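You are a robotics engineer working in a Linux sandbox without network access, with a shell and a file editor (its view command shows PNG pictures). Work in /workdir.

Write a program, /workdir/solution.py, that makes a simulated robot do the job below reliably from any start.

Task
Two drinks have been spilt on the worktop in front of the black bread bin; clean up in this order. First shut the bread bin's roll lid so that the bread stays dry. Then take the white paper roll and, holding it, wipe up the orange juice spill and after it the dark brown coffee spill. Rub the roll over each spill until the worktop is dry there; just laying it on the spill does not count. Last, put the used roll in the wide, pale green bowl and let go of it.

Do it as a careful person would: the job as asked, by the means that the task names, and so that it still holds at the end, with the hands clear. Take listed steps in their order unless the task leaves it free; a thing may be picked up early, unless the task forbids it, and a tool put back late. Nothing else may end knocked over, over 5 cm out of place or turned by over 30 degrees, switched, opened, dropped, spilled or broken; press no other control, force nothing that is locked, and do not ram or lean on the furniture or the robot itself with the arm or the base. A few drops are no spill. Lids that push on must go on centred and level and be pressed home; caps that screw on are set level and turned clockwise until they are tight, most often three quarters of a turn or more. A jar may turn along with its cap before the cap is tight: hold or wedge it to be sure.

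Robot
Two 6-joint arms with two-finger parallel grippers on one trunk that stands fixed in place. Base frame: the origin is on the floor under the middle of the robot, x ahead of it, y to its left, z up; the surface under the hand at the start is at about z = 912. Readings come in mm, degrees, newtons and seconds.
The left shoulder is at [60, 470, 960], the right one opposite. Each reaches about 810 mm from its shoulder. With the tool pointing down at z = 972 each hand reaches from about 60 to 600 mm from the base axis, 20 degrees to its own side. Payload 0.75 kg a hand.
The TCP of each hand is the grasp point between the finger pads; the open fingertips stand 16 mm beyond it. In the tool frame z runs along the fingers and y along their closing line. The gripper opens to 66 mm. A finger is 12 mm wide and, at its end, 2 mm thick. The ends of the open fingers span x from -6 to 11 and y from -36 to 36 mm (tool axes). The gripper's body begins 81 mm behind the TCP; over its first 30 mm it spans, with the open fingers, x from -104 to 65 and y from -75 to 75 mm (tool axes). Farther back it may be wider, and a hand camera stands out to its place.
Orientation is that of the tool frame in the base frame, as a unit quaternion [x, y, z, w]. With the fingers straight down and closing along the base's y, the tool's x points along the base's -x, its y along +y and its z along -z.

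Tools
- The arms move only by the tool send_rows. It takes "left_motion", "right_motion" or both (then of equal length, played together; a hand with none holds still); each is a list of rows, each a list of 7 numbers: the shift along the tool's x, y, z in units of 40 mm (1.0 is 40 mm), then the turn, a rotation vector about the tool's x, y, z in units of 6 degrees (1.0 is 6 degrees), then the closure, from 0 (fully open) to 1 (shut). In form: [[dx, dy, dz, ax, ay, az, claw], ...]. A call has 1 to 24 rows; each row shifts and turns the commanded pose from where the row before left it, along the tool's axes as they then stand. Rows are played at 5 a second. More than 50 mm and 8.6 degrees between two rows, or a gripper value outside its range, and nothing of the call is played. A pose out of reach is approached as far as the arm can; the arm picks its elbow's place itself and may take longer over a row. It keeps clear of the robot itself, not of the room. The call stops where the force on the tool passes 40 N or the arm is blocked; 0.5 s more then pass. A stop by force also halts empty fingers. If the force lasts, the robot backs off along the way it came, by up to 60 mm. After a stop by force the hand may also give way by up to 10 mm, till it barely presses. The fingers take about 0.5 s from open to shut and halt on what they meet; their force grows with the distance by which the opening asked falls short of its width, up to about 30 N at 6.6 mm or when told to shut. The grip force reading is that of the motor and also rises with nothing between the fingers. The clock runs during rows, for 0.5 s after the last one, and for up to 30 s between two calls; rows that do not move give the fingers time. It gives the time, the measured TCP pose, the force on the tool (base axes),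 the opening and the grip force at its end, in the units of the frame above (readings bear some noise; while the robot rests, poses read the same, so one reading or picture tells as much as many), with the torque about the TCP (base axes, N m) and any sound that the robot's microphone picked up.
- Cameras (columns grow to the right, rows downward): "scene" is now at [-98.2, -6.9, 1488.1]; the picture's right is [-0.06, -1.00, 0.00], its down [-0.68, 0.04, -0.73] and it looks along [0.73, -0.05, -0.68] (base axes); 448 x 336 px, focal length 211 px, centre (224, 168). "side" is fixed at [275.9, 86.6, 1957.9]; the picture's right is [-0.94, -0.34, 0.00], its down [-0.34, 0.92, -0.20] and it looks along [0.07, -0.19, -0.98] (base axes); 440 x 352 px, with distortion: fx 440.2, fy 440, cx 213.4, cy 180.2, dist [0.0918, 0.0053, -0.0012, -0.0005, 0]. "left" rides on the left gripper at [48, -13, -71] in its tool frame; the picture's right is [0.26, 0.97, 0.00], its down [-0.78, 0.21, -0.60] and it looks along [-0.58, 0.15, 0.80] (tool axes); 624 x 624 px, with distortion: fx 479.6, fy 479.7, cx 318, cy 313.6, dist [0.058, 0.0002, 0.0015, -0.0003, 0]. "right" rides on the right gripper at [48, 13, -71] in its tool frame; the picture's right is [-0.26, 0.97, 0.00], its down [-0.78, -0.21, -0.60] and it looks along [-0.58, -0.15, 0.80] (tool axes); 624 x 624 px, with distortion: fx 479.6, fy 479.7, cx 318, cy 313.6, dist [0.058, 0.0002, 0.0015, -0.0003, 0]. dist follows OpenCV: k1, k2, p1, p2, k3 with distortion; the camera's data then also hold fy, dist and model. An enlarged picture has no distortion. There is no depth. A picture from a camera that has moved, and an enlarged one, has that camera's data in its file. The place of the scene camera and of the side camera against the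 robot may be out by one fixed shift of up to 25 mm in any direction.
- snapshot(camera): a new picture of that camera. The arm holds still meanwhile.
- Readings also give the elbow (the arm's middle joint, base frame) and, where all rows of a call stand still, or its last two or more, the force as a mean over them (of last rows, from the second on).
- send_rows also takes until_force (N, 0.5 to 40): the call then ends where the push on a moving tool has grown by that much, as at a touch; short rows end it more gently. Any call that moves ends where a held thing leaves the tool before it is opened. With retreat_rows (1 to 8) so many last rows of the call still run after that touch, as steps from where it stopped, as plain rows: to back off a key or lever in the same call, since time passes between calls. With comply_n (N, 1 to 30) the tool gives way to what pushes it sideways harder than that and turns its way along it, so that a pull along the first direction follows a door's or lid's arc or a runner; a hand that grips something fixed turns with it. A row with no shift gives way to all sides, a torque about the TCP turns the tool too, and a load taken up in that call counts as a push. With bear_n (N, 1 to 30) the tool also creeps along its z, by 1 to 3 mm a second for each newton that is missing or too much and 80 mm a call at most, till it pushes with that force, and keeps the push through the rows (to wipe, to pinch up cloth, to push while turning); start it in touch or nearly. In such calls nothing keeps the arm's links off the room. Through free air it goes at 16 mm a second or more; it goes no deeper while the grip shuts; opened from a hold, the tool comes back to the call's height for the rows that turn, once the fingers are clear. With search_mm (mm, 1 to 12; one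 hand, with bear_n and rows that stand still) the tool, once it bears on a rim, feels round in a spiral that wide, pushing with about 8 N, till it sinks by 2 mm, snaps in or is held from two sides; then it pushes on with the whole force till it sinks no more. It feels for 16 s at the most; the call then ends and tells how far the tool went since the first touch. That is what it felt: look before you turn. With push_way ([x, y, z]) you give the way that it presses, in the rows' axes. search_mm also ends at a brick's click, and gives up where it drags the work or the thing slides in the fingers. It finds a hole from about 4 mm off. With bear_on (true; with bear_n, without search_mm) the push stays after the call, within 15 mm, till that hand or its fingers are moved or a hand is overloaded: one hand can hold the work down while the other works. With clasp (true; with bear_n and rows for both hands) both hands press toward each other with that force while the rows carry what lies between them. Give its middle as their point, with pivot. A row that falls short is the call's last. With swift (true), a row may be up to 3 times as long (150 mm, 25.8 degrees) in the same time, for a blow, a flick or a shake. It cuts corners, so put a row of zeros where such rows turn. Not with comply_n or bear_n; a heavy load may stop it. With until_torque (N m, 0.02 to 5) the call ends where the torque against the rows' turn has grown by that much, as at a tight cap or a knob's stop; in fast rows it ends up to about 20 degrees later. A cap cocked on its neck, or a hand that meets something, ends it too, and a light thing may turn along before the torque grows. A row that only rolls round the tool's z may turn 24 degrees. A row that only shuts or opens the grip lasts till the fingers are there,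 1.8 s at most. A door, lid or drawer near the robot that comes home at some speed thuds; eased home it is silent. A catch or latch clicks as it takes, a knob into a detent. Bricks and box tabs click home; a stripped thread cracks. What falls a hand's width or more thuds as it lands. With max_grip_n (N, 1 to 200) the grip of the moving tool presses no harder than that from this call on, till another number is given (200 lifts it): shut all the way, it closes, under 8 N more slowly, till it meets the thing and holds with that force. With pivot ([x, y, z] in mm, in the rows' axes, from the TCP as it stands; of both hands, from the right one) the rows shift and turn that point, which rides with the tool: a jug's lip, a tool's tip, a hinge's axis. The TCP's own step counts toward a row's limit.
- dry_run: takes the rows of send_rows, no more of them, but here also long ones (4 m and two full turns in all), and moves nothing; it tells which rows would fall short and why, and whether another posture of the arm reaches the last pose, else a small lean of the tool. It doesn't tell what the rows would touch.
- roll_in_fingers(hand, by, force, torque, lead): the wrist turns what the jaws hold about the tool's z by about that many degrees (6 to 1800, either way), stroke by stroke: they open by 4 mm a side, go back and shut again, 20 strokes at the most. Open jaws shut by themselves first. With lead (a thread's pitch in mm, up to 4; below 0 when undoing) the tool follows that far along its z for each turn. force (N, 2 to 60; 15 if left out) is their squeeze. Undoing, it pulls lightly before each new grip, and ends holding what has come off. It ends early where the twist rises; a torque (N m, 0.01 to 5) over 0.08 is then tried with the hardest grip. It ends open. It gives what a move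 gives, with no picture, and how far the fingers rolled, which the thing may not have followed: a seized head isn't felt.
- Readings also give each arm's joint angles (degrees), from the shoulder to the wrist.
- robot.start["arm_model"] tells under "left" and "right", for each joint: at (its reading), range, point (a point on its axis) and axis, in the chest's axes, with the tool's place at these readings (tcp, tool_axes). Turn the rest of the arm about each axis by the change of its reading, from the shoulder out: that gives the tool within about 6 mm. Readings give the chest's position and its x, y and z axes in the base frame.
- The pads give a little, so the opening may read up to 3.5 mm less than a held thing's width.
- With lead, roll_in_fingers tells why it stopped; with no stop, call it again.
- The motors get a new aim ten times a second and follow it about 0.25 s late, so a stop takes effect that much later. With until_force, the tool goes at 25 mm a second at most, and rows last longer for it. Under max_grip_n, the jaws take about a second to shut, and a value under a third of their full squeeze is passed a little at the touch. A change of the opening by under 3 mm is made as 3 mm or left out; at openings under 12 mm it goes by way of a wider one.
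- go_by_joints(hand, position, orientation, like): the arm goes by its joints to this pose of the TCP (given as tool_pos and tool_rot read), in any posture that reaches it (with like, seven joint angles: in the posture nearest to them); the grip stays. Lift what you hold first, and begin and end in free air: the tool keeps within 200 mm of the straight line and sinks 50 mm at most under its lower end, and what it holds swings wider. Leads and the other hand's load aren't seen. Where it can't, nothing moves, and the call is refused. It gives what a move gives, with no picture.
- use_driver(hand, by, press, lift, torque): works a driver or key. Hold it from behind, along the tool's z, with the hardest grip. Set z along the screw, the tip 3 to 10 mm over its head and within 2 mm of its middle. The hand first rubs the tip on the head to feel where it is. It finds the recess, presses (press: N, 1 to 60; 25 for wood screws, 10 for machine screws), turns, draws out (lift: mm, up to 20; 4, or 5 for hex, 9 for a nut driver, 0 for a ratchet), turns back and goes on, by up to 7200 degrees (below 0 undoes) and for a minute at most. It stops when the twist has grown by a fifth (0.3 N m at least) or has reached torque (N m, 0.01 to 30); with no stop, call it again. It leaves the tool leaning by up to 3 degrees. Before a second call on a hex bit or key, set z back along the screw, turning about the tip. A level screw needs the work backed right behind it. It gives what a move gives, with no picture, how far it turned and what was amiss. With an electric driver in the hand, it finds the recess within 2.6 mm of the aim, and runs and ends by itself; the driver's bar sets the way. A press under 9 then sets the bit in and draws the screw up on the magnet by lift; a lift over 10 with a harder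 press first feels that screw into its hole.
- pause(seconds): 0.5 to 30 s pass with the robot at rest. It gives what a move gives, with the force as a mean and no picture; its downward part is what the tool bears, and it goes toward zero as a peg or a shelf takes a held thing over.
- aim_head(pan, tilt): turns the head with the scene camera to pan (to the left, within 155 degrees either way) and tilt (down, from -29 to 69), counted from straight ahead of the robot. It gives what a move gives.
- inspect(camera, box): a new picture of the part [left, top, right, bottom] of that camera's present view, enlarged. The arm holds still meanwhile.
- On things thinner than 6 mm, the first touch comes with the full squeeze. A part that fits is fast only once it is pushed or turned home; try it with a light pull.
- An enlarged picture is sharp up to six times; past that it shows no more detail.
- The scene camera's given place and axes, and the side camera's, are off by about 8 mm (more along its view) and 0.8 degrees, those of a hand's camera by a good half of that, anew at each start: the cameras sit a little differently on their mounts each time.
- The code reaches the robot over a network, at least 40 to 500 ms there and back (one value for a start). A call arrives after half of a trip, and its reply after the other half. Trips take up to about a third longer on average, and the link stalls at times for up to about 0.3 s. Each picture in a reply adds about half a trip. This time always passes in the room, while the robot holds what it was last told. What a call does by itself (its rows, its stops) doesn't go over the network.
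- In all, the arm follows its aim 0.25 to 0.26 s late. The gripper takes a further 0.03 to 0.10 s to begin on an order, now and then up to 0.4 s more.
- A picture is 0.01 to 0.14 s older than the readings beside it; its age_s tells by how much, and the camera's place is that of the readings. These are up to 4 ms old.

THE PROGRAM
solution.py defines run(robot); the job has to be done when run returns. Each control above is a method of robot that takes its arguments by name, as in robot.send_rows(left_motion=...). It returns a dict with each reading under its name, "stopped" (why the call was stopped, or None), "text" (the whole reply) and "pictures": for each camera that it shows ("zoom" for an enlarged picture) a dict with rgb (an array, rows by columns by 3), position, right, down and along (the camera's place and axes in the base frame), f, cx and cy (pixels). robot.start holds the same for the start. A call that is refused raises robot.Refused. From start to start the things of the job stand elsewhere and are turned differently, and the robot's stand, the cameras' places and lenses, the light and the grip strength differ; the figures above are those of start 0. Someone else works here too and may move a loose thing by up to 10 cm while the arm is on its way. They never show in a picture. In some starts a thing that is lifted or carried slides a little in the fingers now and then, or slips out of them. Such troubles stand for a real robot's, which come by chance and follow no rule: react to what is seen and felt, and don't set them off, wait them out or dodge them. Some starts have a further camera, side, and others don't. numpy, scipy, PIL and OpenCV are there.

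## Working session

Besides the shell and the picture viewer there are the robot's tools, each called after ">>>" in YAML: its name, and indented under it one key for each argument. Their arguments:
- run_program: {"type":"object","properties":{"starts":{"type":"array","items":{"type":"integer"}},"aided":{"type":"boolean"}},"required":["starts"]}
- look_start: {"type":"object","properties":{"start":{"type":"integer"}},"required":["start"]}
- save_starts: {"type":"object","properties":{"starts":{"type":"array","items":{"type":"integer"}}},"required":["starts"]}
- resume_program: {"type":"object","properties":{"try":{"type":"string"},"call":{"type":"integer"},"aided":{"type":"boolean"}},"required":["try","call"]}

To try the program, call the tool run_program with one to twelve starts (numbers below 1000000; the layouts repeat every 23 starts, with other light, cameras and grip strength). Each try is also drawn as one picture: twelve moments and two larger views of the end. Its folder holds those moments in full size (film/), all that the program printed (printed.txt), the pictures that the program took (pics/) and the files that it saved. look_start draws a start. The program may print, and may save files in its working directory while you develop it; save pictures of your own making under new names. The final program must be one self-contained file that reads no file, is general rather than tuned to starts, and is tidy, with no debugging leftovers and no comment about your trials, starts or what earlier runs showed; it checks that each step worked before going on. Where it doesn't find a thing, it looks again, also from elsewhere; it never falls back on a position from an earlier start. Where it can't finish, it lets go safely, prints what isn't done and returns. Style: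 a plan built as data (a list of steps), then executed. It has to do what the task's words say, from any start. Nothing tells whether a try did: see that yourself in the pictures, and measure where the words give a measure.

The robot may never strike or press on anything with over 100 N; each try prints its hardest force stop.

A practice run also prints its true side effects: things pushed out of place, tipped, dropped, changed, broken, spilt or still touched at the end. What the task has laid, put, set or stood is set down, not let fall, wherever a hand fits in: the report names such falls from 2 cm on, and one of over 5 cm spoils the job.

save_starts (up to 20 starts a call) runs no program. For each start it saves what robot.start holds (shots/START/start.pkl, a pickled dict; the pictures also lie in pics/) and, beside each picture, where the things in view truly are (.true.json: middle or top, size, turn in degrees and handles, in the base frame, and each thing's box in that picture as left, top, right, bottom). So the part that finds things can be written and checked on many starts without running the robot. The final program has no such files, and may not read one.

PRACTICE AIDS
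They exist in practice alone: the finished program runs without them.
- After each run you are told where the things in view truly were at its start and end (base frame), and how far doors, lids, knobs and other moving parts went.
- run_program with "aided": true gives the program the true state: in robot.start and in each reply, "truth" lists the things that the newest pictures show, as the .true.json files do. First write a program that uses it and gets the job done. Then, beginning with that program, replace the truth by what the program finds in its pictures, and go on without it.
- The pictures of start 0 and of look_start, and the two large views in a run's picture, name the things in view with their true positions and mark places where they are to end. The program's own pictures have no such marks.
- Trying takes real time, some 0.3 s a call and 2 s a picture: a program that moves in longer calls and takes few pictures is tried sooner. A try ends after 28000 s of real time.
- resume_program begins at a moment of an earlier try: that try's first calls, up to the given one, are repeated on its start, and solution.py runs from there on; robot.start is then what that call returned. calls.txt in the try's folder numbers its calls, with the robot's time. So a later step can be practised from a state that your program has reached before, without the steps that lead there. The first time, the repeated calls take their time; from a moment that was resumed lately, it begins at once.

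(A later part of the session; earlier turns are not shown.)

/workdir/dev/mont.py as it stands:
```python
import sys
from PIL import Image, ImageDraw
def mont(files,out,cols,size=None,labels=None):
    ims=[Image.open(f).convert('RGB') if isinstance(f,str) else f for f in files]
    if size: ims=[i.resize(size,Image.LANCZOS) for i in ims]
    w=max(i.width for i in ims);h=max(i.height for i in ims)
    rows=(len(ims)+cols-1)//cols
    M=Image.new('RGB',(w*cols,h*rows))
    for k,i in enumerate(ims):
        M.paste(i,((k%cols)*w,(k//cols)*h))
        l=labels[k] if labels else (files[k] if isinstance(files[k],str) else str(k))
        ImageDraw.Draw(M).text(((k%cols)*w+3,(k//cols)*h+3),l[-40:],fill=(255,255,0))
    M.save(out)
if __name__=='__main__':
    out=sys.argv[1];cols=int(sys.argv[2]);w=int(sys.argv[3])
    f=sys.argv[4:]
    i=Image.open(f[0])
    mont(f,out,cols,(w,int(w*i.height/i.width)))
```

```bash
cd /workdir && cat dev/p4_job.py
```

```text
# ---------------------------------------------------------------- what the head camera knows

class Scene:
    """The map of the worktop. Its places differ from the arms' by a small offset."""

    def __init__(self, robot):
        self.robot = robot
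        self.shift = np.zeros(3)

    def wide(self):
        self.whole = View(self.robot.snapshot(camera="scene")["pictures"]["scene"], self.shift)
        return self.whole

    def zoom(self, point, half_width):
        """An enlarged picture of the surroundings of a point."""
        size = self.whole.size
        half = min(half_width * self.whole.focal[0] / length(point - self.whole.eye) / size[0], 0.5) * size
        middle = np.clip(self.whole.project(point), half, size - half)
        box = np.round(np.concatenate([middle - half, middle + half])).astype(int).tolist()
        return View(self.robot.inspect(camera="scene", box=box)["pictures"]["zoom"], self.shift)

    def survey(self, pan, tilt):
        """Turns the head to the bowl and maps the bowl, the bin, the spills and the hob."""
        self.shift = np.zeros(3)
        self.robot.aim_head(pan=pan, tilt=tilt)
        sight = at_height(spot_bowl(self.wide()) + [110, 30], WORKTOP) - self.whole.eye
        self.robot.aim_head(pan=float(bearing(sight)), tilt=float(-np.degrees(np.arcsin(unit(sight)[2]))))
        guess = spot_bowl(self.wide())
        rim = fit_bowl(self.zoom(at_height(guess, WORKTOP + RIM_HEIGHT), 170), guess, height_span=40)
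        self.shift = (WORKTOP + RIM_HEIGHT - rim[2]) * UP
        self.bowl = self.first_bowl = rim[:2]
        self.wide()
        view = self.zoom(at_height(self.bowl + [120, 0], WORKTOP), 330)
        worktop = worktop_colour(view, self.bowl)
        self.front, self.inward = fit_bin_front(view, worktop, self.bowl)
        self.first_front = self.front
        self.spills = find_spills(view, worktop, self.open_top())
        self.wet = {name: cells.copy() for name, cells in self.spills.items()}
        self.dry_at_first = self.wet_and_dry(view)[1]
        dark = (light(view.level(WORKTOP) - worktop) < -0.9) & (distance_to(self.spills["coffee"]) > 15)
        self.hob_distance = distance_to(sum(patches(dark & self.open_top(15), 3000), np.zeros_like(dark)))

    def along_bin(self):
        return np.array([-self.inward[1], self.inward[0]])

    def open_top(self, margin=0.0):
        """The cells that the bin neither covers nor hides."""
        off = CELLS - self.front
        return (off @ self.inward < -PLINTH - margin) | (abs(off @ self.along_bin()) > BIN_WIDTH / 2 + 60)

    def lid_point(self, angle, radius):
        """A point in the lid's middle plane, as seen from its axle."""
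        level, rise = radius * np.moveaxis(heading(angle), -1, 0)
        return np.multiply.outer(-level, at_height(self.inward, 0)) + np.multiply.outer(rise, UP)

    def axle(self):
        return at_height(self.front + AXLE_DEPTH * self.inward, WORKTOP + AXLE_HEIGHT)

    def handle_angle(self):
        """Looks at the bin and gives the angle at which its handle stands over the axle."""
        middle = self.axle() + self.lid_point(35, HANDLE_RADIUS)
        view = self.zoom(middle - 40 * UP, 230)
        self.find_bin_again(view)
        along = at_height(self.along_bin(), 0)
        sight = unit(fit_bar(view, middle, along, 100).sum(0))
        angles = np.arange(0, 85, 0.2)
        arc = self.axle() + self.lid_point(angles, HANDLE_RADIUS) - view.eye
        best = abs(arc @ np.cross(sight, along)).argmin()
        aside = (sight * (arc[best] @ sight) - arc[best]) @ along
        self.front = self.front + aside * along[:2]
        return angles[best]

    def find_bin_again(self, view):
        try:
            point, self.inward = fit_bin_front(view, worktop_colour(view, self.bowl), self.bowl)
        except Trouble:
            return
        self.front = self.front + (point - self.front) @ self.inward * self.inward

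    def find_bowl_again(self, view):
        try:
            self.bowl = fit_bowl(view, self.bowl)[:2]
        except Trouble:
            self.bowl = fit_bowl(view, spot_bowl(self.wide()))[:2]

    def base_at(self, place):
        """The height at which the roll stands there."""
        return WORKTOP + FLOOR_HEIGHT * (length(place - self.bowl) < BOWL_RADIUS / 2)

    def find_roll(self):
        view = self.wide()
        guess = spot_roll(view, worktop_colour(view, self.bowl))
        view = self.zoom(at_height((guess + self.bowl) / 2, WORKTOP + 40), 300)
        self.find_bowl_again(view)
        return fit_roll(view, worktop_colour(view, self.bowl), guess, self.base_at(guess))[0]

    def wet_and_dry(self, view):
        """The cells that a picture shows to be wet, and those that it shows to be dry."""
        colours = view.level(WORKTOP) - worktop_colour(view, self.bowl)
        seen = self.open_top() & ~view.behind(self.bowl, BOWL_RADIUS + 4, [RIM_HEIGHT])
        seen &= length(CELLS - self.bowl) > 0.7 * BOWL_RADIUS
        bare = (abs(warmth(colours)) < 0.12) & (light(colours) > -0.7) & (light(colours) < 0.3)
        return seen & (warmth(colours) > 0.22), seen & bare

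    def note_wet(self, view, name, hidden=None):
        """Brings the map of a spill up to date with a picture."""
        wet, dry = self.wet_and_dry(view)
        others = np.any([cells for other, cells in self.spills.items() if other != name], axis=0)
        near = distance_to(self.spills[name]) < np.minimum(distance_to(others), 12)
        wet &= (distance_to(others) > 8) & self.open_top(2)
        wet = sum((part for part in patches(wet, 12) if (part & near).any()), np.zeros_like(wet))
        shown = True if hidden is None else ~hidden
        self.wet[name] = self.wet[name] & ~(dry & shown) | (wet & shown)
        self.spills[name] |= self.wet[name]

    def bin_distance(self, places):
        """How far places are from the bin's plinth or the handle of its shut lid."""
        depth, aside = (places - self.front) @ self.inward, abs((places - self.front) @ self.along_bin())
        jut = HANDLE_RADIUS - AXLE_DEPTH
        return np.minimum(*(np.hypot(np.maximum(-depth - out, 0), np.maximum(aside - width / 2, 0))
                            for out, width in ((PLINTH, BIN_WIDTH), (jut, HANDLE_LENGTH))))

    def room(self, shun=None):
        """For each cell, how much room the roll has there, also from a spill to be shunned."""
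        distances = [length(CELLS - self.bowl) - BOWL_RADIUS - RIM_GAP, self.bin_distance(CELLS),
                     self.hob_distance - 4]
        if shun:
            distances.append(distance_to(self.spills[shun]) - 9)
        return np.min(distances, axis=0) - ROLL_RADIUS

    def way_round_bowl(self, start, goal, free):
        """A path for the roll that passes behind the bowl and keeps to the free cells."""
        ends = np.array([start, goal]) - self.bowl
        count = int(length(goal - start) / 6) + 3
        turns, radii = np.linspace(*bearing(ends), count), np.linspace(*length(ends), count)
        return np.vstack([nearest_in(free, self.bowl + radii[:, None] * heading(turns))[1:-1], goal])


def rubbing_loop(patch, free):
    """A closed path for the roll's middle on which its end sweeps the whole patch."""
    cells = CELLS[patch]
    middle = (cells.min(0) + cells.max(0)) / 2
    ways = heading(np.arange(0, 361, 10))
    rim = cells[((cells - middle) @ ways.T).argmax(0)] + 10 * ways
    rim = along_path(rim, max(int(path_length(rim) / 8), 16))
    radius = np.maximum(length(rim - middle) - (ROLL_RADIUS - 12), 22)
    loop = nearest_in(free, middle + radius[:, None] * unit(rim - middle))
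    loop = np.where((length(loop - rim) > ROLL_RADIUS - 6)[:, None], nearest_in(free, rim), loop)
    return nearest_in(free, along_path(loop, int(path_length(loop) / 6) + 2))


# ---------------------------------------------------------------- the job

class Job:
    def __init__(self, robot):
        self.scene = Scene(robot)
        self.left, self.right = Arm(robot, "left"), Arm(robot, "right")
        self.offset = np.zeros(2)       # from a place on the map to the same place for the arm
        self.tilt = HOLD_TILTS[-1]      # of the fingers that hold the roll
        self.stand_z = None             # the hand's height when the roll that it holds stands
        self.alignment = None           # of the left camera's pictures while it watches a spill

    # Looking.

    def look_round(self, attempt):
        self.right.park()
        self.scene.survey(*((-10, 42), (-35, 48), (15, 36))[attempt % 3])

    def look_under_rim(self, arm, name):
        """Aims a hand camera from the side at the part of a spill that the bowl hides."""
        scene = self.scene
        target = scene.bowl + self.offset + 110 * unit(CELLS[scene.spills[name]].mean(0) - scene.bowl)
        for turn in -arm.side * np.arange(90, 45, -5):
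            place, axes = at_height(target - 235 * heading(turn), WORKTOP + 205), tool_axes(turn, 24)
            if arm.overreach(place, axes) < -15:
                break
        arm.move([place], axes)
        view = arm.view()
        alignment = align_with_map(view, worktop_colour(view, scene.bowl), scene.wet[name], scene.dry_at_first)
        scene.note_wet(view.moved(*alignment), name, hidden=scene.dry_at_first | scene.wet[name])
        return alignment

    def map_juice(self, attempt):
        self.look_under_rim(self.right, "juice")
        self.right.park()

    # The lid.

    def shut_lid(self, attempt):
        """Hooks the shut fingertips over the handle and draws it down its arc."""
        scene, arm = self.scene, self.right
        angle = scene.handle_angle()
        if angle < HANDLE_SHUT + 3:
            return
        along = at_height(scene.along_bin(), 0)
        on_map = scene.axle() + scene.lid_point(angle, HANDLE_RADIUS)
        guess = on_map + at_height(self.offset, 0)
        turn = arm.bearing_to(guess) - 3
        axes = tool_axes(turn, 62)
        vantage = guess + (40 - 8 * attempt) * along + 10 * UP - 115 * axes[:, 2]
        arm.move([at_height((arm.aim + vantage) / 2, max(vantage[2], arm.aim[2])), vantage], axes)
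        view = arm.view()
        sights = fit_bar(view, guess + 8 * UP, along, 30)
        ranges = np.linalg.lstsq(sights.T * [-1, 1], HANDLE_LENGTH * along, rcond=None)[0]
        handle = view.eye + ranges @ sights / 2
        if length(handle - guess) > 60:
            raise Trouble("the cameras disagree about the handle")
        self.offset = (handle - on_map)[:2]

        axle = handle - scene.lid_point(angle, HANDLE_RADIUS) - 20 * along
        angles = np.linspace(angle + 7, HANDLE_SHUT + 1, 12)
        tips = axle + scene.lid_point(angles, LID_RADIUS + np.interp(angles, [15, 50], [4, 1]) - 3 * attempt)
        for tilt in range(58, 76, 2):
            axes = tool_axes(turn, tilt)
            if arm.overreach(tips[0] - FINGERTIP * axes[:, 2], axes) < -7:
                break
        first = tips[0] - FINGERTIP * axes[:, 2]
        hover = first + 26 * unit(scene.lid_point(angles[0] - 15, 1.0))
        arm.closure = 1.0
        arm.move([hover + 15 * unit(UP - axes[:, 2]), hover], axes, step=12)
        arm.settle(hover)
        lag = arm.aim - arm.tcp
        arm.move([first + lag], step=5)
        last_axes = tool_axes(turn, 52)
        arm.move(tips + lag - FINGERTIP * np.linspace(axes[:, 2], last_axes[:, 2], len(tips)), last_axes, step=5)
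        arm.move_by(45 * unit(0.7 * UP - at_height(scene.inward, 0)), step=8)
        arm.park()
        if scene.handle_angle() > HANDLE_SHUT + 3:
            raise Trouble("the lid is still open")

    # Handling the roll.

    def hand_over(self, arm, places, z, turn):
        """Where the TCP is when it holds the roll at these places on the map."""
        return at_height(places + self.offset + HOLD_ASIDE * heading(turn + 90 * arm.side), z)

    def turn_of(self, arm):
        return bearing(arm.aim_axes[:, 2])

    def roll_place(self, arm):
        return (arm.tcp - self.hand_over(arm, np.zeros(2), 0, self.turn_of(arm)))[:2]

    def in_reach(self, arm, places, turn, tilt, spare, lift=0.0):
        tcp = self.hand_over(arm, places, WORKTOP + ROLL_HEIGHT + lift, turn)
        return arm.overreach(tcp, tool_axes(turn, tilt)) < -spare

    def tilt_for(self, arm, places):
        """The least tilt of the fingers at which the arm reaches all these places."""
        for tilt in HOLD_TILTS:
            if all(self.in_reach(arm, place, arm.bearing_to(place), tilt, 10) for place in places):
                break
        return tilt

    def grasp(self, arm, place, tilt):
        """Guides one finger into the roll's core by the hand camera, and pinches the wall."""
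        self.tilt = tilt
        axes = tool_axes(arm.bearing_to(place) + 5 * arm.side, tilt)
        depth = 29 - 0.4 * tilt
        to_tcp = -axes @ [1.25, -arm.side * OPENING / 2, FINGERTIP - depth]
        core = at_height(place + self.offset, self.scene.base_at(place) + ROLL_HEIGHT)
        far = core + to_tcp - 110 * axes[:, 2]
        arm.move([far + 25 * UP - 35 * axes[:, 2], far], axes)
        core = fit_core(arm.view(), core, 36)
        for back in (55, 30, 30, 30):
            arm.move_by(core + to_tcp - back * axes[:, 2] - arm.tcp, step=10)
            before, core = core, fit_core(arm.view(), core, 30)
            if back < 40 and length(core - before) < 5:
                break
        else:
            raise Trouble("the roll's core is not clear")
        goal = core + to_tcp
        aside = goal - arm.tcp - ((goal - arm.tcp) @ axes[:, 2]) * axes[:, 2]
        arm.move([arm.aim + aside, arm.aim + goal - arm.tcp], step=4)
        if length(goal - arm.tcp) < 14:
            arm.settle(goal, within=3.5, step=4)
        if length(goal - arm.tcp) > 8:
            raise Trouble("the finger does not go into the core")
        self.pinch(arm)
        self.stand_z = arm.tcp[2] - (self.scene.base_at(place) - WORKTOP)

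    def pinch(self, arm):
        """Shuts the fingers on the wall, a little higher or lower until their gap is snug."""
        arm.grip(1.0)
        for _ in range(2):
            rise = np.clip((arm.gap - SNUG_GAP) / 0.42, -3, 7) if arm.has_roll() else -7
            if -2.2 < rise < 1.8:
                break
            z = arm.tcp[2] + rise
            arm.grip(0.1)
            (arm.rise_to if rise > 0 else arm.sink_to)(z, within=1.5)
            arm.grip(1.0)
        if not arm.has_roll():
            raise Trouble("the fingers missed the roll's wall")
        arm.holding = True

    def look_at_held_roll(self, arm, view=None):
        """Sets the offset anew from where the held roll stands. Lets go of it if it leans."""
        scene, place = self.scene, self.roll_place(arm)
        view = view or scene.zoom(at_height((place + scene.bowl) / 2, WORKTOP + 40), 280)
        scene.find_bowl_again(view)
        try:
            seen, lean = fit_roll(view, worktop_colour(view, scene.bowl), place, scene.base_at(place),
                                  hinge=-arm.aim_axes[:, 1])
        except Trouble:
            return
        if abs(lean) > 10:
            self.let_go(arm)
            raise Trouble("the roll had turned in the fingers")
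        self.offset = self.offset + place - seen

    def carry(self, arm, goal, turn):
        """Lifts the roll, takes it behind the bowl to the goal and stands it there."""
        scene, start = self.scene, self.roll_place(arm)
        from_bowl = length(start - scene.bowl) < BOWL_RADIUS
        z = self.stand_z + (RIM_HEIGHT + 15 if from_bowl else CARRY_HEIGHT)
        arm.rise_to(z)
        path = [goal] if from_bowl else scene.way_round_bowl(start, goal, scene.room() > 12)
        turns = np.linspace(self.turn_of(arm), turn, len(path) + 1)[1:]
        for part in np.array_split(np.arange(len(path)), 1 + len(path) // 20):
            points = self.hand_over(arm, np.array(path)[part], arm.aim[2], turns[part])
            arm.move(points, tool_axes(turns[part[-1]], self.tilt), step=14)
            arm.rise_to(z, within=8)
        self.set_down(arm, self.stand_z)

    def set_down(self, arm, z):
        arm.move_by((z + 4 - arm.tcp[2]) * UP, step=6)
        arm.move_by(0, rest=10, press=True)

    def slide(self, path, step=8.0):
        """Rubs the roll along a path on the map, pressing it down."""
        arm = self.right
        arm.move(self.hand_over(arm, np.array(path), arm.aim[2], self.turn_of(arm)), step=step, press=True)

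    def slide_to(self, goal, free):
        self.slide(self.scene.way_round_bowl(self.roll_place(self.right), goal, free))

    def let_go(self, arm):
        """Takes the push off the standing roll, opens the fingers and leaves."""
        arm.rise_to(arm.tcp[2] + 1.5, within=0)
        arm.back_out()
        arm.park()

    def take_roll(self, attempt=0):
        """Takes the roll in the right hand, unless it has it. The left may have to pass it over."""
        scene = self.scene
        if self.right.holding:
            return
        if self.alignment:
            self.alignment = None
            self.left.park()
        place = scene.find_roll()
        turn = self.right.bearing_to(place)
        if not self.in_reach(self.right, place, turn, HOLD_TILTS[-1], 6):
            near = self.in_reach(self.right, CELLS, turn, HOLD_TILTS[-1], 30)
            beside = (CELLS - scene.bowl) @ scene.along_bin() > BOWL_RADIUS
            goal = nearest_in(near & beside & (scene.room("coffee") > 10), place)
            self.grasp(self.left, place, self.tilt_for(self.left, [place, goal]))
            self.look_at_held_roll(self.left)
            self.carry(self.left, goal, self.turn_of(self.left))
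            self.let_go(self.left)
            place = scene.find_roll()
        farthest = rubbing_loop(scene.spills["coffee"], scene.room() > 0)
        self.grasp(self.right, place, self.tilt_for(self.right, [place, *farthest]))
        self.look_at_held_roll(self.right)

    # Wiping.

    def free_cells(self, name, shun):
        """Where the roll may stand while it wipes this spill."""
        scene = self.scene
        middle = CELLS[scene.spills[name]].mean(0)
        free = (scene.room(shun) > 0) & ((CELLS - scene.bowl) @ scene.inward > 0)
        free &= self.in_reach(self.right, CELLS, self.right.bearing_to(middle), self.tilt, 0)
        labels, _ = ndimage.label(free)
        return labels == labels[cell_of(nearest_in(free, middle))]

    def check_spill(self, name):
        """Looks at the spill, the bowl, the bin and the roll. Gives the cells the roll hides."""
        scene, arm = self.scene, self.right
        view = scene.zoom(at_height(scene.bowl + [120, -30], WORKTOP), 270)
        self.look_at_held_roll(arm, view)
        place, self.stand_z = self.roll_place(arm), arm.tcp[2]
        scene.find_bin_again(view)
        views = [view] + ([self.left.view().moved(*self.alignment)] if self.alignment else [])
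        hidden = [each.behind(place, ROLL_RADIUS + 12, np.linspace(0, ROLL_HEIGHT, 8)) for each in views]
        for each, cells in zip(views, hidden):
            scene.note_wet(each, name, cells)
        return hidden[0]

    def make_room(self, name, shun, efforts):
        """Eases the bowl or the bin back with the roll where it overhangs what is still wet."""
        scene = self.scene
        cells = CELLS[scene.wet[name]]
        under_rim = BOWL_RADIUS + RIM_GAP - length(cells - scene.bowl)
        out_of_reach = distance_to(scene.room() > 0)[scene.wet[name]] - ROLL_RADIUS
        at_bin = np.where(scene.bin_distance(cells) < 12, out_of_reach, -np.inf)
        for thing, depths, way, beyond, moved in (
                ("bowl", under_rim, None, RIM_GAP, length(scene.bowl - scene.first_bowl)),
                ("bin", at_bin, scene.inward, 0, (scene.front - scene.first_front) @ scene.inward)):
            if depths.max() < -4 or moved + depths.max() > MOST_NUDGE or efforts[thing] > 3:
                continue
            cell = cells[depths.argmax()]
            way = unit(scene.bowl - cell) if way is None else way
            free = self.free_cells(name, shun)
            start = nearest_in(free, cell - (ROLL_RADIUS + 30) * way)
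            self.slide_to(start, free)
            self.slide([cell + (beyond + 3 + 5 * efforts[thing] - ROLL_RADIUS) * way], step=3)
            self.slide([start])
            efforts[thing] += 1
            self.check_spill(name)

    def rub(self, name, shun, laps):
        """Rubs round and round over every wet patch of the spill."""
        scene, free = self.scene, self.free_cells(name, shun)
        for cluster in patches(distance_to(scene.wet[name]) < 20, 0):
            loop = rubbing_loop(cluster & scene.wet[name], free)
            self.slide_to(loop[0], free)
            rounds = int(np.clip(100 * laps / max(path_length(loop), 1), laps, 3 * laps))
            self.slide(np.tile(loop, (rounds, 1)))
            passed = np.zeros_like(free)
            passed[cell_of(loop)] = True
            scene.wet[name] &= ~cluster | (distance_to(passed) > ROLL_RADIUS + 2)

    def wipe(self, attempt, name, shun=None, watch=False):
        """Rubs a spill, looks, and rubs what is left, until the worktop is dry there."""
        scene, arm = self.scene, self.right
        self.take_roll()
        middle = CELLS[scene.spills[name]].mean(0)
        turn, free = arm.bearing_to(middle), self.free_cells(name, shun)
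        if arm.tcp[2] > self.stand_z + 12 or distance_to(free)[cell_of(self.roll_place(arm))] > 10:
            self.carry(arm, nearest_in(free & (scene.room(shun) > 12), middle), turn)
        arm.move([self.hand_over(arm, self.roll_place(arm), arm.aim[2], turn)], tool_axes(turn, self.tilt),
                 step=4, press=True)
        if watch and not self.alignment:
            self.alignment = self.look_under_rim(self.left, name)
        self.check_spill(name)
        efforts = {"bowl": 0, "bin": 0}
        for count in range(7):
            if scene.wet[name].sum() * CELL ** 2 < 16:
                return
            if count:
                self.make_room(name, shun, efforts)
            self.rub(name, shun, 4 if count else 6)
            for aside in (-190, 130):
                free = self.free_cells(name, shun)
                self.slide_to(nearest_in(free & (scene.room(shun) > 4), middle + [0, aside]), free)
                if not (self.check_spill(name) & scene.spills[name]).any():
                    break
        if scene.wet[name].sum() * CELL ** 2 > 100:
            raise Trouble(f"some {name} is left")

    # Putting the roll away.

    def put_in_bowl(self, attempt):
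        """Swings the roll over the rim, stands it on the bowl's floor and lets go."""
        scene, arm = self.scene, self.right
        self.take_roll()
        if length(self.roll_place(arm) - scene.bowl) > BOWL_RADIUS:
            z = self.stand_z + RIM_HEIGHT + 15
            arm.rise_to(z)
            for _ in range(6):
                goal = scene.bowl
                way = goal - self.roll_place(arm)
                if length(way) < 5:
                    break
                arm.move_by(at_height(unit(way) * min(length(way), 90), 0), step=10)
                arm.rise_to(z, within=5)
                scene.find_bowl_again(scene.zoom(at_height(goal, WORKTOP + RIM_HEIGHT), 230))
        else:
            arm.rise_to(self.stand_z + FLOOR_HEIGHT + 12)
            arm.settle(self.hand_over(arm, scene.bowl, arm.tcp[2], self.turn_of(arm)), within=5)
        self.set_down(arm, self.stand_z + FLOOR_HEIGHT)
        self.let_go(arm)
        if length(scene.find_roll() - scene.bowl) > BOWL_RADIUS / 2:
            raise Trouble("the roll is not in the bowl")

    def clear_hands(self, attempt):
        self.alignment = None
        self.left.park()

    # When something goes wrong.

    def recover(self):
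        """Brings each hand to where any step can begin anew."""
        if self.left.holding:
            self.set_down(self.left, self.stand_z)
            self.let_go(self.left)
        self.alignment = None
        for arm in (self.right, self.left):
            if not arm.holding:
                if arm.tcp[2] < WORKTOP + 200:
                    arm.back_out()
                arm.park()

    def give_up(self):
        if self.right.holding:
            self.set_down(self.right, self.stand_z + self.scene.base_at(self.roll_place(self.right)) - WORKTOP)
            self.let_go(self.right)
        self.recover()


# What is to be done, the method that does and checks it, its arguments, and how often to try.
PLAN = [
    ("find the bowl, the bin and the spills", Job.look_round, {}, 3),
    ("see how far the juice runs under the bowl", Job.map_juice, {}, 2),
    ("shut the bread bin", Job.shut_lid, {}, 4),
    ("take the paper roll", Job.take_roll, {}, 5),
    ("wipe up the juice", Job.wipe, {"name": "juice", "shun": "coffee"}, 6),
    ("wipe up the coffee", Job.wipe, {"name": "coffee", "watch": True}, 6),
    ("put the roll in the bowl", Job.put_in_bowl, {}, 6),
    ("make sure that the bin is still shut", Job.shut_lid, {}, 2),
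    ("take the hands away", Job.clear_hands, {}, 2),
]


def run(robot):
    job = Job(robot)
    for index, (what, method, arguments, tries) in enumerate(PLAN):
        for attempt in range(tries):
            try:
                if attempt:
                    job.recover()
                method(job, attempt, **arguments)
                break
            except (Trouble, robot.Refused) as trouble:
                print(f"{what}: {trouble}")
        else:
            try:
                job.give_up()
            except (Trouble, robot.Refused) as trouble:
                print(f"letting go: {trouble}")
            print("Not done:", "; ".join(step[0] for step in PLAN[index:]))
            return
    print("Done.")
```

```bash
cd /workdir && ls runs | tail -8 && ls runs/017_start0 && python3 dev/lg.py 017 0 400 s | cut -c1-230 | tail -70
```

```text
015_start0
015_start2
015_start3
015_start4
015_start7
016_start0
016_start4
017_start0
calls.txt
film
film.png
log.txt
map_011.png
map_070.png
map_085.png
map_087.png
map_091.png
map_099.png
map_101.png
map_105.png
map_111.png
map_113.png
map_117.png
map_123.png
map_125.png
map_128.png
map_130.png
map_149.png
map_154.png
map_162.png
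map_167.png
map_175.png
pics
printed.txt
solution.py
> rub coffee 6 
< rub off [-11 10] z 1009 bowl [338 -162] front [618 -184] -0 {j0 c492} 
 148 t[531 -307 963]2,167 p[329 -154 935]0,1
< fit_roll [544 -323] 0 
 149 t[531 -308 963]2,167 p[329 -154 935]0,1
< check_spill [9459] off [-13 15] z 1009 bowl [338 -162] front [618 -184] -0 {j0 c532} 
> make_room coffee {'bowl': 0 'bin': 0} 
 153 t[522 -147 962]1,167 p[329 -154 935]0,1
< fit_roll [532 -163] 0 
 154 t[521 -147 963]1,167 p[329 -154 935]0,1
< check_spill [8971] off [-9 17] z 1009 bowl [338 -162] front [618 -184] -0 {j0 c532} 
< make_room off [-9 17] z 1009 bowl [338 -162] front [618 -184] -0 {j0 c532} 
> rub coffee 4 
< rub off [-9 17] z 1009 bowl [338 -162] front [618 -184] -0 {j0 c380} 
 161 t[533 -300 964]3,168 p[329 -154 935]0,1
< fit_roll [543 -315] 3 
< check_spill [9425] off [-10 14] z 1009 bowl [338 -162] front [618 -184] -0 {j0 c396} 
> make_room coffee {'bowl': 0 'bin': 1} 
 166 t[525 -147 963]2,167 p[329 -154 935]0,1
< fit_roll [536 -166] 0 
 167 t[524 -147 963]2,167 p[329 -154 935]0,1
< check_spill [9010] off [-10 18] z 1009 bowl [338 -162] front [619 -184] -0 {j0 c396} 
< make_room off [-10 18] z 1009 bowl [338 -162] front [619 -184] -0 {j0 c396} 
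> rub coffee 4 
< rub off [-10 18] z 1009 bowl [338 -162] front [619 -184] -0 {j0 c248} 
 174 t[531 -299 964]4,167 p[329 -154 935]0,1
< fit_roll [540 -315] 3 
< check_spill [9405] off [-9 15] z 1009 bowl [338 -162] front [619 -184] -0 {j0 c140} 
> make_room coffee {'bowl': 0 'bin': 2} 
 177 r 15 B tcp [567 -163 1009] aim [583 -172 1009] F [-1 -0 1] gap 29.2 ['stops so far: 1 the hardest at 40 N' 'stopped in row 15 (right hand): the force on the tool pas
!!!! wipe up the coffee: stopped: stopped in row 15 (right hand): the force on the tool passed its limit at 40 N (the readings are from after the stop); the commanded pos
<run_path>.Trouble: stopped: stopped in row 15 (right hand): the force on the tool passed its limit at 40 N (the readings are from after the stop); the commanded pose is 
> recover 
< recover off [-9 15] z 1009 bowl [338 -162] front [619 -184] -0 {j0 c140} 
> wipe 1 
> look_under_rim left coffee 
 184 t[545 -138 965]2,169 p[329 -154 935]0,1
!!!! wipe up the coffee: too little of the spill's outline is seen 
<run_path>.Trouble: too little of the spill's outline is seen 
> recover 
< recover off [-9 15] z 1009 bowl [338 -162] front [619 -184] -0 {j0 c140} 
> wipe 2 
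> look_under_rim left coffee 
 191 t[545 -135 964]3,169 p[329 -154 935]0,1
!!!! wipe up the coffee: too little of the spill's outline is seen 
<run_path>.Trouble: too little of the spill's outline is seen 
> recover 
< recover off [-9 15] z 1009 bowl [338 -162] front [619 -184] -0 {j0 c140} 
> wipe 3 
> look_under_rim left coffee 
!!!! wipe up the coffee: too little of the spill's outline is seen 
<run_path>.Trouble: too little of the spill's outline is seen 
> recover 
< recover off [-9 15] z 1009 bowl [338 -162] front [619 -184] -0 {j0 c140} 
> wipe 4 
> look_under_rim left coffee 
!!!! wipe up the coffee: too little of the spill's outline is seen 
<run_path>.Trouble: too little of the spill's outline is seen 
> recover 
< recover off [-9 15] z 1009 bowl [338 -162] front [619 -184] -0 {j0 c140} 
> wipe 5 
> look_under_rim left coffee 
!!!! wipe up the coffee: too little of the spill's outline is seen 
<run_path>.Trouble: too little of the spill's outline is seen 
> let_go right 
< let_go off [-9 15] z 1009 bowl [338 -162] front [619 -184] -0 {j0 c140} 
> recover 
< recover off [-9 15] z 1009 bowl [338 -162] front [619 -184] -0 {j0 c140} 
!!!! Not done: wipe up the coffee; put the roll in the bowl; make sure that the bin is still shut; take the hands away 
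 229 t[540 -137 962]0,169 p[329 -154 935]0,1
```

View /workdir/start0/pics/000_scene.png

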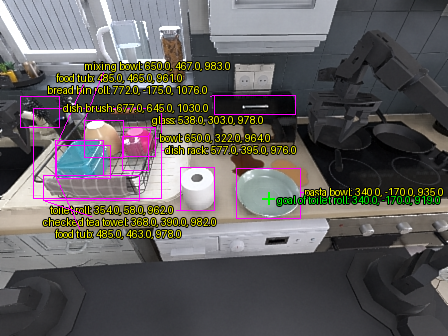

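```bash
cd /workdir && ls runs/017_start0/pics | tail -30 | tr '\n' ' ' && cat dev/show.py && cat dev/lg.py && python3 dev/show.py 017 zoom,left 4 400 148 176
```

```text
187_zoom.json 187_zoom.png 188_left.json 188_left.png 196_zoom.json 196_zoom.png 197_left.json 197_left.png 201_zoom.json 201_zoom.png 202_left.json 202_left.png 211_zoom.json 211_zoom.png 212_left.json 212_left.png 221_left.json 221_left.png 229_left.json 229_left.png 236_left.json 236_left.png 244_left.json 244_left.png 251_left.json 251_left.png 269_zoom.json 269_zoom.png 271_right.json 271_right.png import sys,glob,os; sys.path.insert(0,'/workdir/dev')
from mont import mont; from PIL import Image
# usage: show.py rundir pattern cols width [first last]
d=sorted(glob.glob('/workdir/runs/'+sys.argv[1]+'*'))[-1]
fs=sorted(f for p in sys.argv[2].split(',') for f in glob.glob(d+'/pics/*'+p+'*.png'))
cols=int(sys.argv[3]);w=int(sys.argv[4])
if len(sys.argv)>5: fs=fs[int(sys.argv[5]):int(sys.argv[6])]
ims=[]
for f in fs:
    i=Image.open(f).convert('RGB'); ims.append(i.resize((w,int(w*i.height/i.width)),Image.LANCZOS))
mont(ims,'/workdir/dev/m1.png',cols,labels=[os.path.basename(f) for f in fs])
import sys,glob,re
# usage: lg.py run [first call] [last call] [mode: s = states only]
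d=sorted(glob.glob('/workdir/runs/'+sys.argv[1]+'*'))[-1]
a=int(sys.argv[2]) if len(sys.argv)>2 else 0; b=int(sys.argv[3]) if len(sys.argv)>3 else 9999
brief=len(sys.argv)>4; n=0; last=''
for l in open(d+'/log.txt'):
    m=re.match(r' +(\d+) (\w+)',l)
    if m: n=int(m.group(1))
    if not a<=n<=b: continue
    if not (m or l[0] in '<>!R'): continue
    if 'fit_fingers' in l or 'spot_roll' in l or 'rubbing_loop' in l or 'look_at_held' in l or l.startswith(('> check','< look_under')): continue
    if m and m.group(2) not in 'rl':
        t=re.findall(r"\('(toilet|pasta )', \[([^\]]*)\], ([-\d.]+), ([-\d.]+)",l)
        l=' '.join(f"{x[0][0]}[{x[1]}]{x[2]},{x[3]}" for x in t)
        if l==last or not l: continue
        last=l; l=f' {n} '+l
    elif m and brief and 'heard' not in l and 'stopped' not in l: continue
    l=re.sub(r'(\d)\.\d+',r'\1',l) if not m or m.group(2) not in 'rl' else re.sub(r' t [\d.]+','',re.sub(r'(\d)\.\d*(?=[,\] ].*gap)',r'\1',l))
    l=re.sub(r'\s+',' ',l).replace('[ ','[').replace(' ]',']').replace(', ',' ').replace('. ',' ').replace('.]',']').replace("'juice': ",'j').replace("'coffee': ",'c').replace(' None','')
    print(l[:170])Traceback (most recent call last):
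  File "/workdir/dev/show.py", line 11, in <module>
    mont(ims,'/workdir/dev/m1.png',cols,labels=[os.path.basename(f) for f in fs])
    ~~~~^^^^^^^^^^^^^^^^^^^^^^^^^^^^^^^^^^^^^^^^^^^^^^^^^^^^^^^^^^^^^^^^^^^^^^^^^
  File "/workdir/dev/mont.py", line 6, in mont
    w=max(i.width for i in ims);h=max(i.height for i in ims)
ValueError: max() iterable argument is empty
```

View /workdir/dev/m1.png

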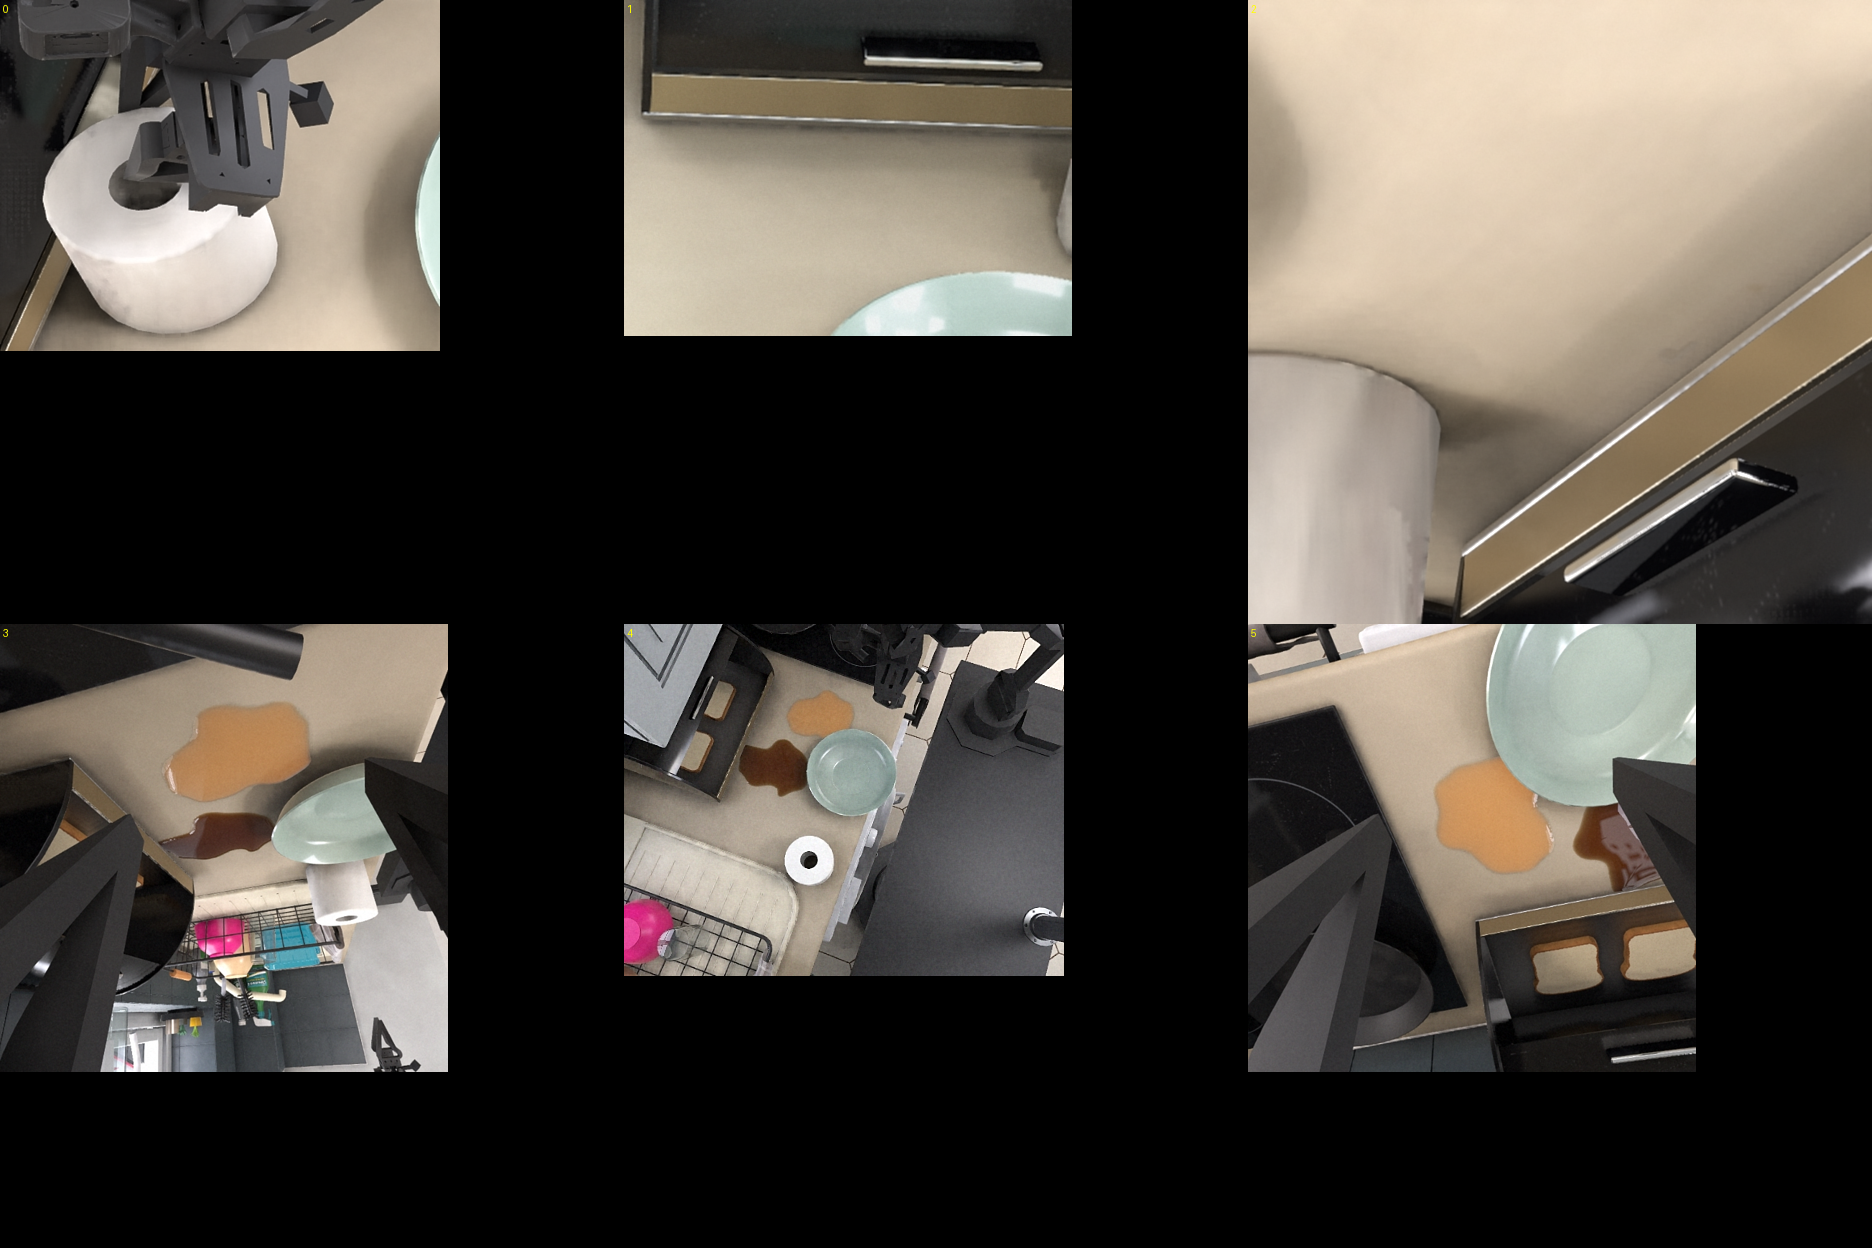

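```bash
cd /workdir && python3 dev/show.py 017 zoom,left 4 400 -21 -9; python3 dev/lg.py 017 130 184 | cut -c1-170
```

```text
 130 t[456 -247 962]1,166 p[330 -154 935]0,1
< check_spill [8705] off [-11 10] z 1009 bowl [338 -162] front [618 -184] -0 {j0 c16208} 
> rub coffee 6 
 131 r 17 B tcp [557 -185 1009] aim [556 -178 1009] F [-19 -14 9] gap 29.5 
 132 r 24 B tcp [488 -106 1010] aim [556 -178 1009] F [-14 -15 -4] gap 29.9 
 133 r 24 B tcp [513 -190 1009] aim [556 -178 1009] F [-18 -9 0] gap 29.2 
 134 r 24 B tcp [551 -124 1009] aim [556 -178 1009] F [22 13 23] gap 29.5 
 135 r 24 B tcp [504 -180 1009] aim [556 -178 1009] F [17 13 11] gap 29.2 
 136 r 24 B tcp [558 -162 1009] aim [556 -178 1009] F [-16 -13 7] gap 29.2 
 137 r 24 B tcp [486 -101 1009] aim [556 -178 1009] F [9 11 18] gap 29.5 
 138 r 23 B tcp [526 -189 1009] aim [556 -178 1009] F [-19 -8 5] gap 29.2 
 139 r 23 B tcp [542 -126 1009] aim [556 -178 1009] F [22 12 20] gap 29.5 
 140 r 23 B tcp [504 -180 1009] aim [556 -178 1009] F [15 13 11] gap 29.2 
 141 r 23 B tcp [557 -169 1009] aim [556 -178 1009] F [-17 -14 5] gap 29.2 
 142 r 23 B tcp [483 -101 1010] aim [556 -178 1009] F [-13 -14 -1] gap 29.5 
 143 r 23 B tcp [512 -190 1009] aim [556 -178 1009] F [-18 -9 1] gap 29.2 
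 144 r 23 B tcp [559 -122 1008] aim [556 -178 1009] F [23 13 24] gap 29.2 
 145 r 23 B tcp [502 -163 1009] aim [556 -178 1009] F [15 15 12] gap 29.2 
 146 r 23 B tcp [553 -180 1009] aim [556 -178 1009] F [-18 -11 4] gap 29.2 
< rub off [-11 10] z 1009 bowl [338 -162] front [618 -184] -0 {j0 c492} 
 147 r 22 B tcp [549 -335 1009] aim [550 -342 1009] F [18 7 11] gap 29.5 
 148 t[531 -307 963]2,167 p[329 -154 935]0,1
< fit_roll [544 -323] 0 
 149 t[531 -308 963]2,167 p[329 -154 935]0,1
< check_spill [9459] off [-13 15] z 1009 bowl [338 -162] front [618 -184] -0 {j0 c532} 
> make_room coffee {'bowl': 0 'bin': 0} 
 150 r 22 B tcp [539 -180 1009] aim [536 -173 1009] F [-8 -10 10] gap 29.2 
 151 r 12 B tcp [562 -166 1009] aim [569 -173 1009] F [-23 -11 8] gap 29.5 
 152 r 5 B tcp [541 -173 1009] aim [536 -173 1009] F [21 9 18] gap 29.5 
 153 t[522 -147 962]1,167 p[329 -154 935]0,1
< fit_roll [532 -163] 0 
 154 t[521 -147 963]1,167 p[329 -154 935]0,1
< check_spill [8971] off [-9 17] z 1009 bowl [338 -162] front [618 -184] -0 {j0 c532} 
< make_room off [-9 17] z 1009 bowl [338 -162] front [618 -184] -0 {j0 c532} 
> rub coffee 4 
 155 r 3 B tcp [552 -168 1009] aim [559 -171 1009] F [-19 -10 1] gap 29.5 
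 156 r 20 B tcp [556 -173 1009] aim [559 -171 1009] F [-19 -13 -2] gap 29.5 
 157 r 20 B tcp [556 -171 1009] aim [559 -171 1009] F [-20 -13 -2] gap 29.5 
 158 r 20 B tcp [556 -169 1009] aim [559 -171 1009] F [-20 -13 -3] gap 29.5 
 159 r 19 B tcp [555 -173 1009] aim [559 -171 1009] F [-19 -13 -4] gap 29.5 
< rub off [-9 17] z 1009 bowl [338 -162] front [618 -184] -0 {j0 c380} 
 160 r 22 B tcp [551 -328 1009] aim [553 -335 1009] F [20 6 9] gap 29.2 
 161 t[533 -300 964]3,168 p[329 -154 935]0,1
< fit_roll [543 -315] 3 
< check_spill [9425] off [-10 14] z 1009 bowl [338 -162] front [618 -184] -0 {j0 c396} 
> make_room coffee {'bowl': 0 'bin': 1} 
 163 r 21 B tcp [542 -182 1009] aim [540 -174 1009] F [-12 -13 9] gap 29.2 
 164 r 13 B tcp [565 -166 1009] aim [578 -174 1009] F [-34 -17 10] gap 29.2 
 165 r 5 B tcp [544 -174 1009] aim [540 -174 1009] F [21 9 17] gap 29.5 
 166 t[525 -147 963]2,167 p[329 -154 935]0,1
< fit_roll [536 -166] 0 
 167 t[524 -147 963]2,167 p[329 -154 935]0,1
< check_spill [9010] off [-10 18] z 1009 bowl [338 -162] front [619 -184] -0 {j0 c396} 
< make_room off [-10 18] z 1009 bowl [338 -162] front [619 -184] -0 {j0 c396} 
> rub coffee 4 
 168 r 3 B tcp [554 -167 1009] aim [559 -168 1009] F [-19 -12 0] gap 29.5 
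 169 r 21 B tcp [556 -165 1009] aim [559 -168 1009] F [-19 -14 -4] gap 29.5 
 170 r 20 B tcp [556 -166 1010] aim [559 -168 1009] F [-20 -14 -4] gap 29.5 
 171 r 20 B tcp [555 -168 1009] aim [559 -168 1009] F [-20 -13 -3] gap 29.5 
 172 r 20 B tcp [555 -170 1010] aim [559 -168 1009] F [-20 -13 -5] gap 29.5 
< rub off [-10 18] z 1009 bowl [338 -162] front [619 -184] -0 {j0 c248} 
 173 r 22 B tcp [548 -327 1009] aim [551 -334 1010] F [18 6 9] gap 29.2 
 174 t[531 -299 964]4,167 p[329 -154 935]0,1
< fit_roll [540 -315] 3 
< check_spill [9405] off [-9 15] z 1009 bowl [338 -162] front [619 -184] -0 {j0 c140} 
> make_room coffee {'bowl': 0 'bin': 2} 
 176 r 21 B tcp [541 -181 1009] aim [540 -173 1009] F [-11 -13 12] gap 29.2 
 177 r 15 B tcp [567 -163 1009] aim [583 -172 1009] F [-1 -0 1] gap 29.2 ['stops so far: 1 the hardest at 40 N' 'stopped in row 15 (right hand): the force on the tool pas
!!!! wipe up the coffee: stopped: stopped in row 15 (right hand): the force on the tool passed its limit at 40 N (the readings are from after the stop); the commanded pos
<run_path>.Trouble: stopped: stopped in row 15 (right hand): the force on the tool passed its limit at 40 N (the readings are from after the stop); the commanded pose is 
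> recover 
 178 l 4 tcp [442 99 1105] aim [437 100 1117] F [-0 0 -1] gap 65.9 ['stops so far: 1 the hardest at 40 N'] 
 179 l 8 tcp [441 119 1153] aim [434 122 1168] F [7 -5 2] gap 65.9 ['stops so far: 1 the hardest at 40 N'] 
 180 l 13 tcp [306 467 1186] aim [300 470 1190] F [7 -0 4] gap 65.9 ['stops so far: 1 the hardest at 40 N'] 
 181 l 0 tcp [304 469 1185] aim [300 470 1190] F [10 -1 12] gap 65.9 ['stops so far: 1 the hardest at 40 N'] 
< recover off [-9 15] z 1009 bowl [338 -162] front [619 -184] -0 {j0 c140} 
> wipe 1 
 182 r 1 B tcp [566 -165 1011] aim [567 -163 1009] F [-22 -13 -10] gap 29.2 ['stops so far: 1 the hardest at 40 N'] 
> look_under_rim left coffee 
 183 l 14 tcp [438 104 1110] aim [437 101 1117] F [-20 16 -15] gap 65.9 ['stops so far: 1 the hardest at 40 N'] 
 184 t[545 -138 965]2,169 p[329 -154 935]0,1
!!!! wipe up the coffee: too little of the spill's outline is seen 
<run_path>.Trouble: too little of the spill's outline is seen 
> recover 
```

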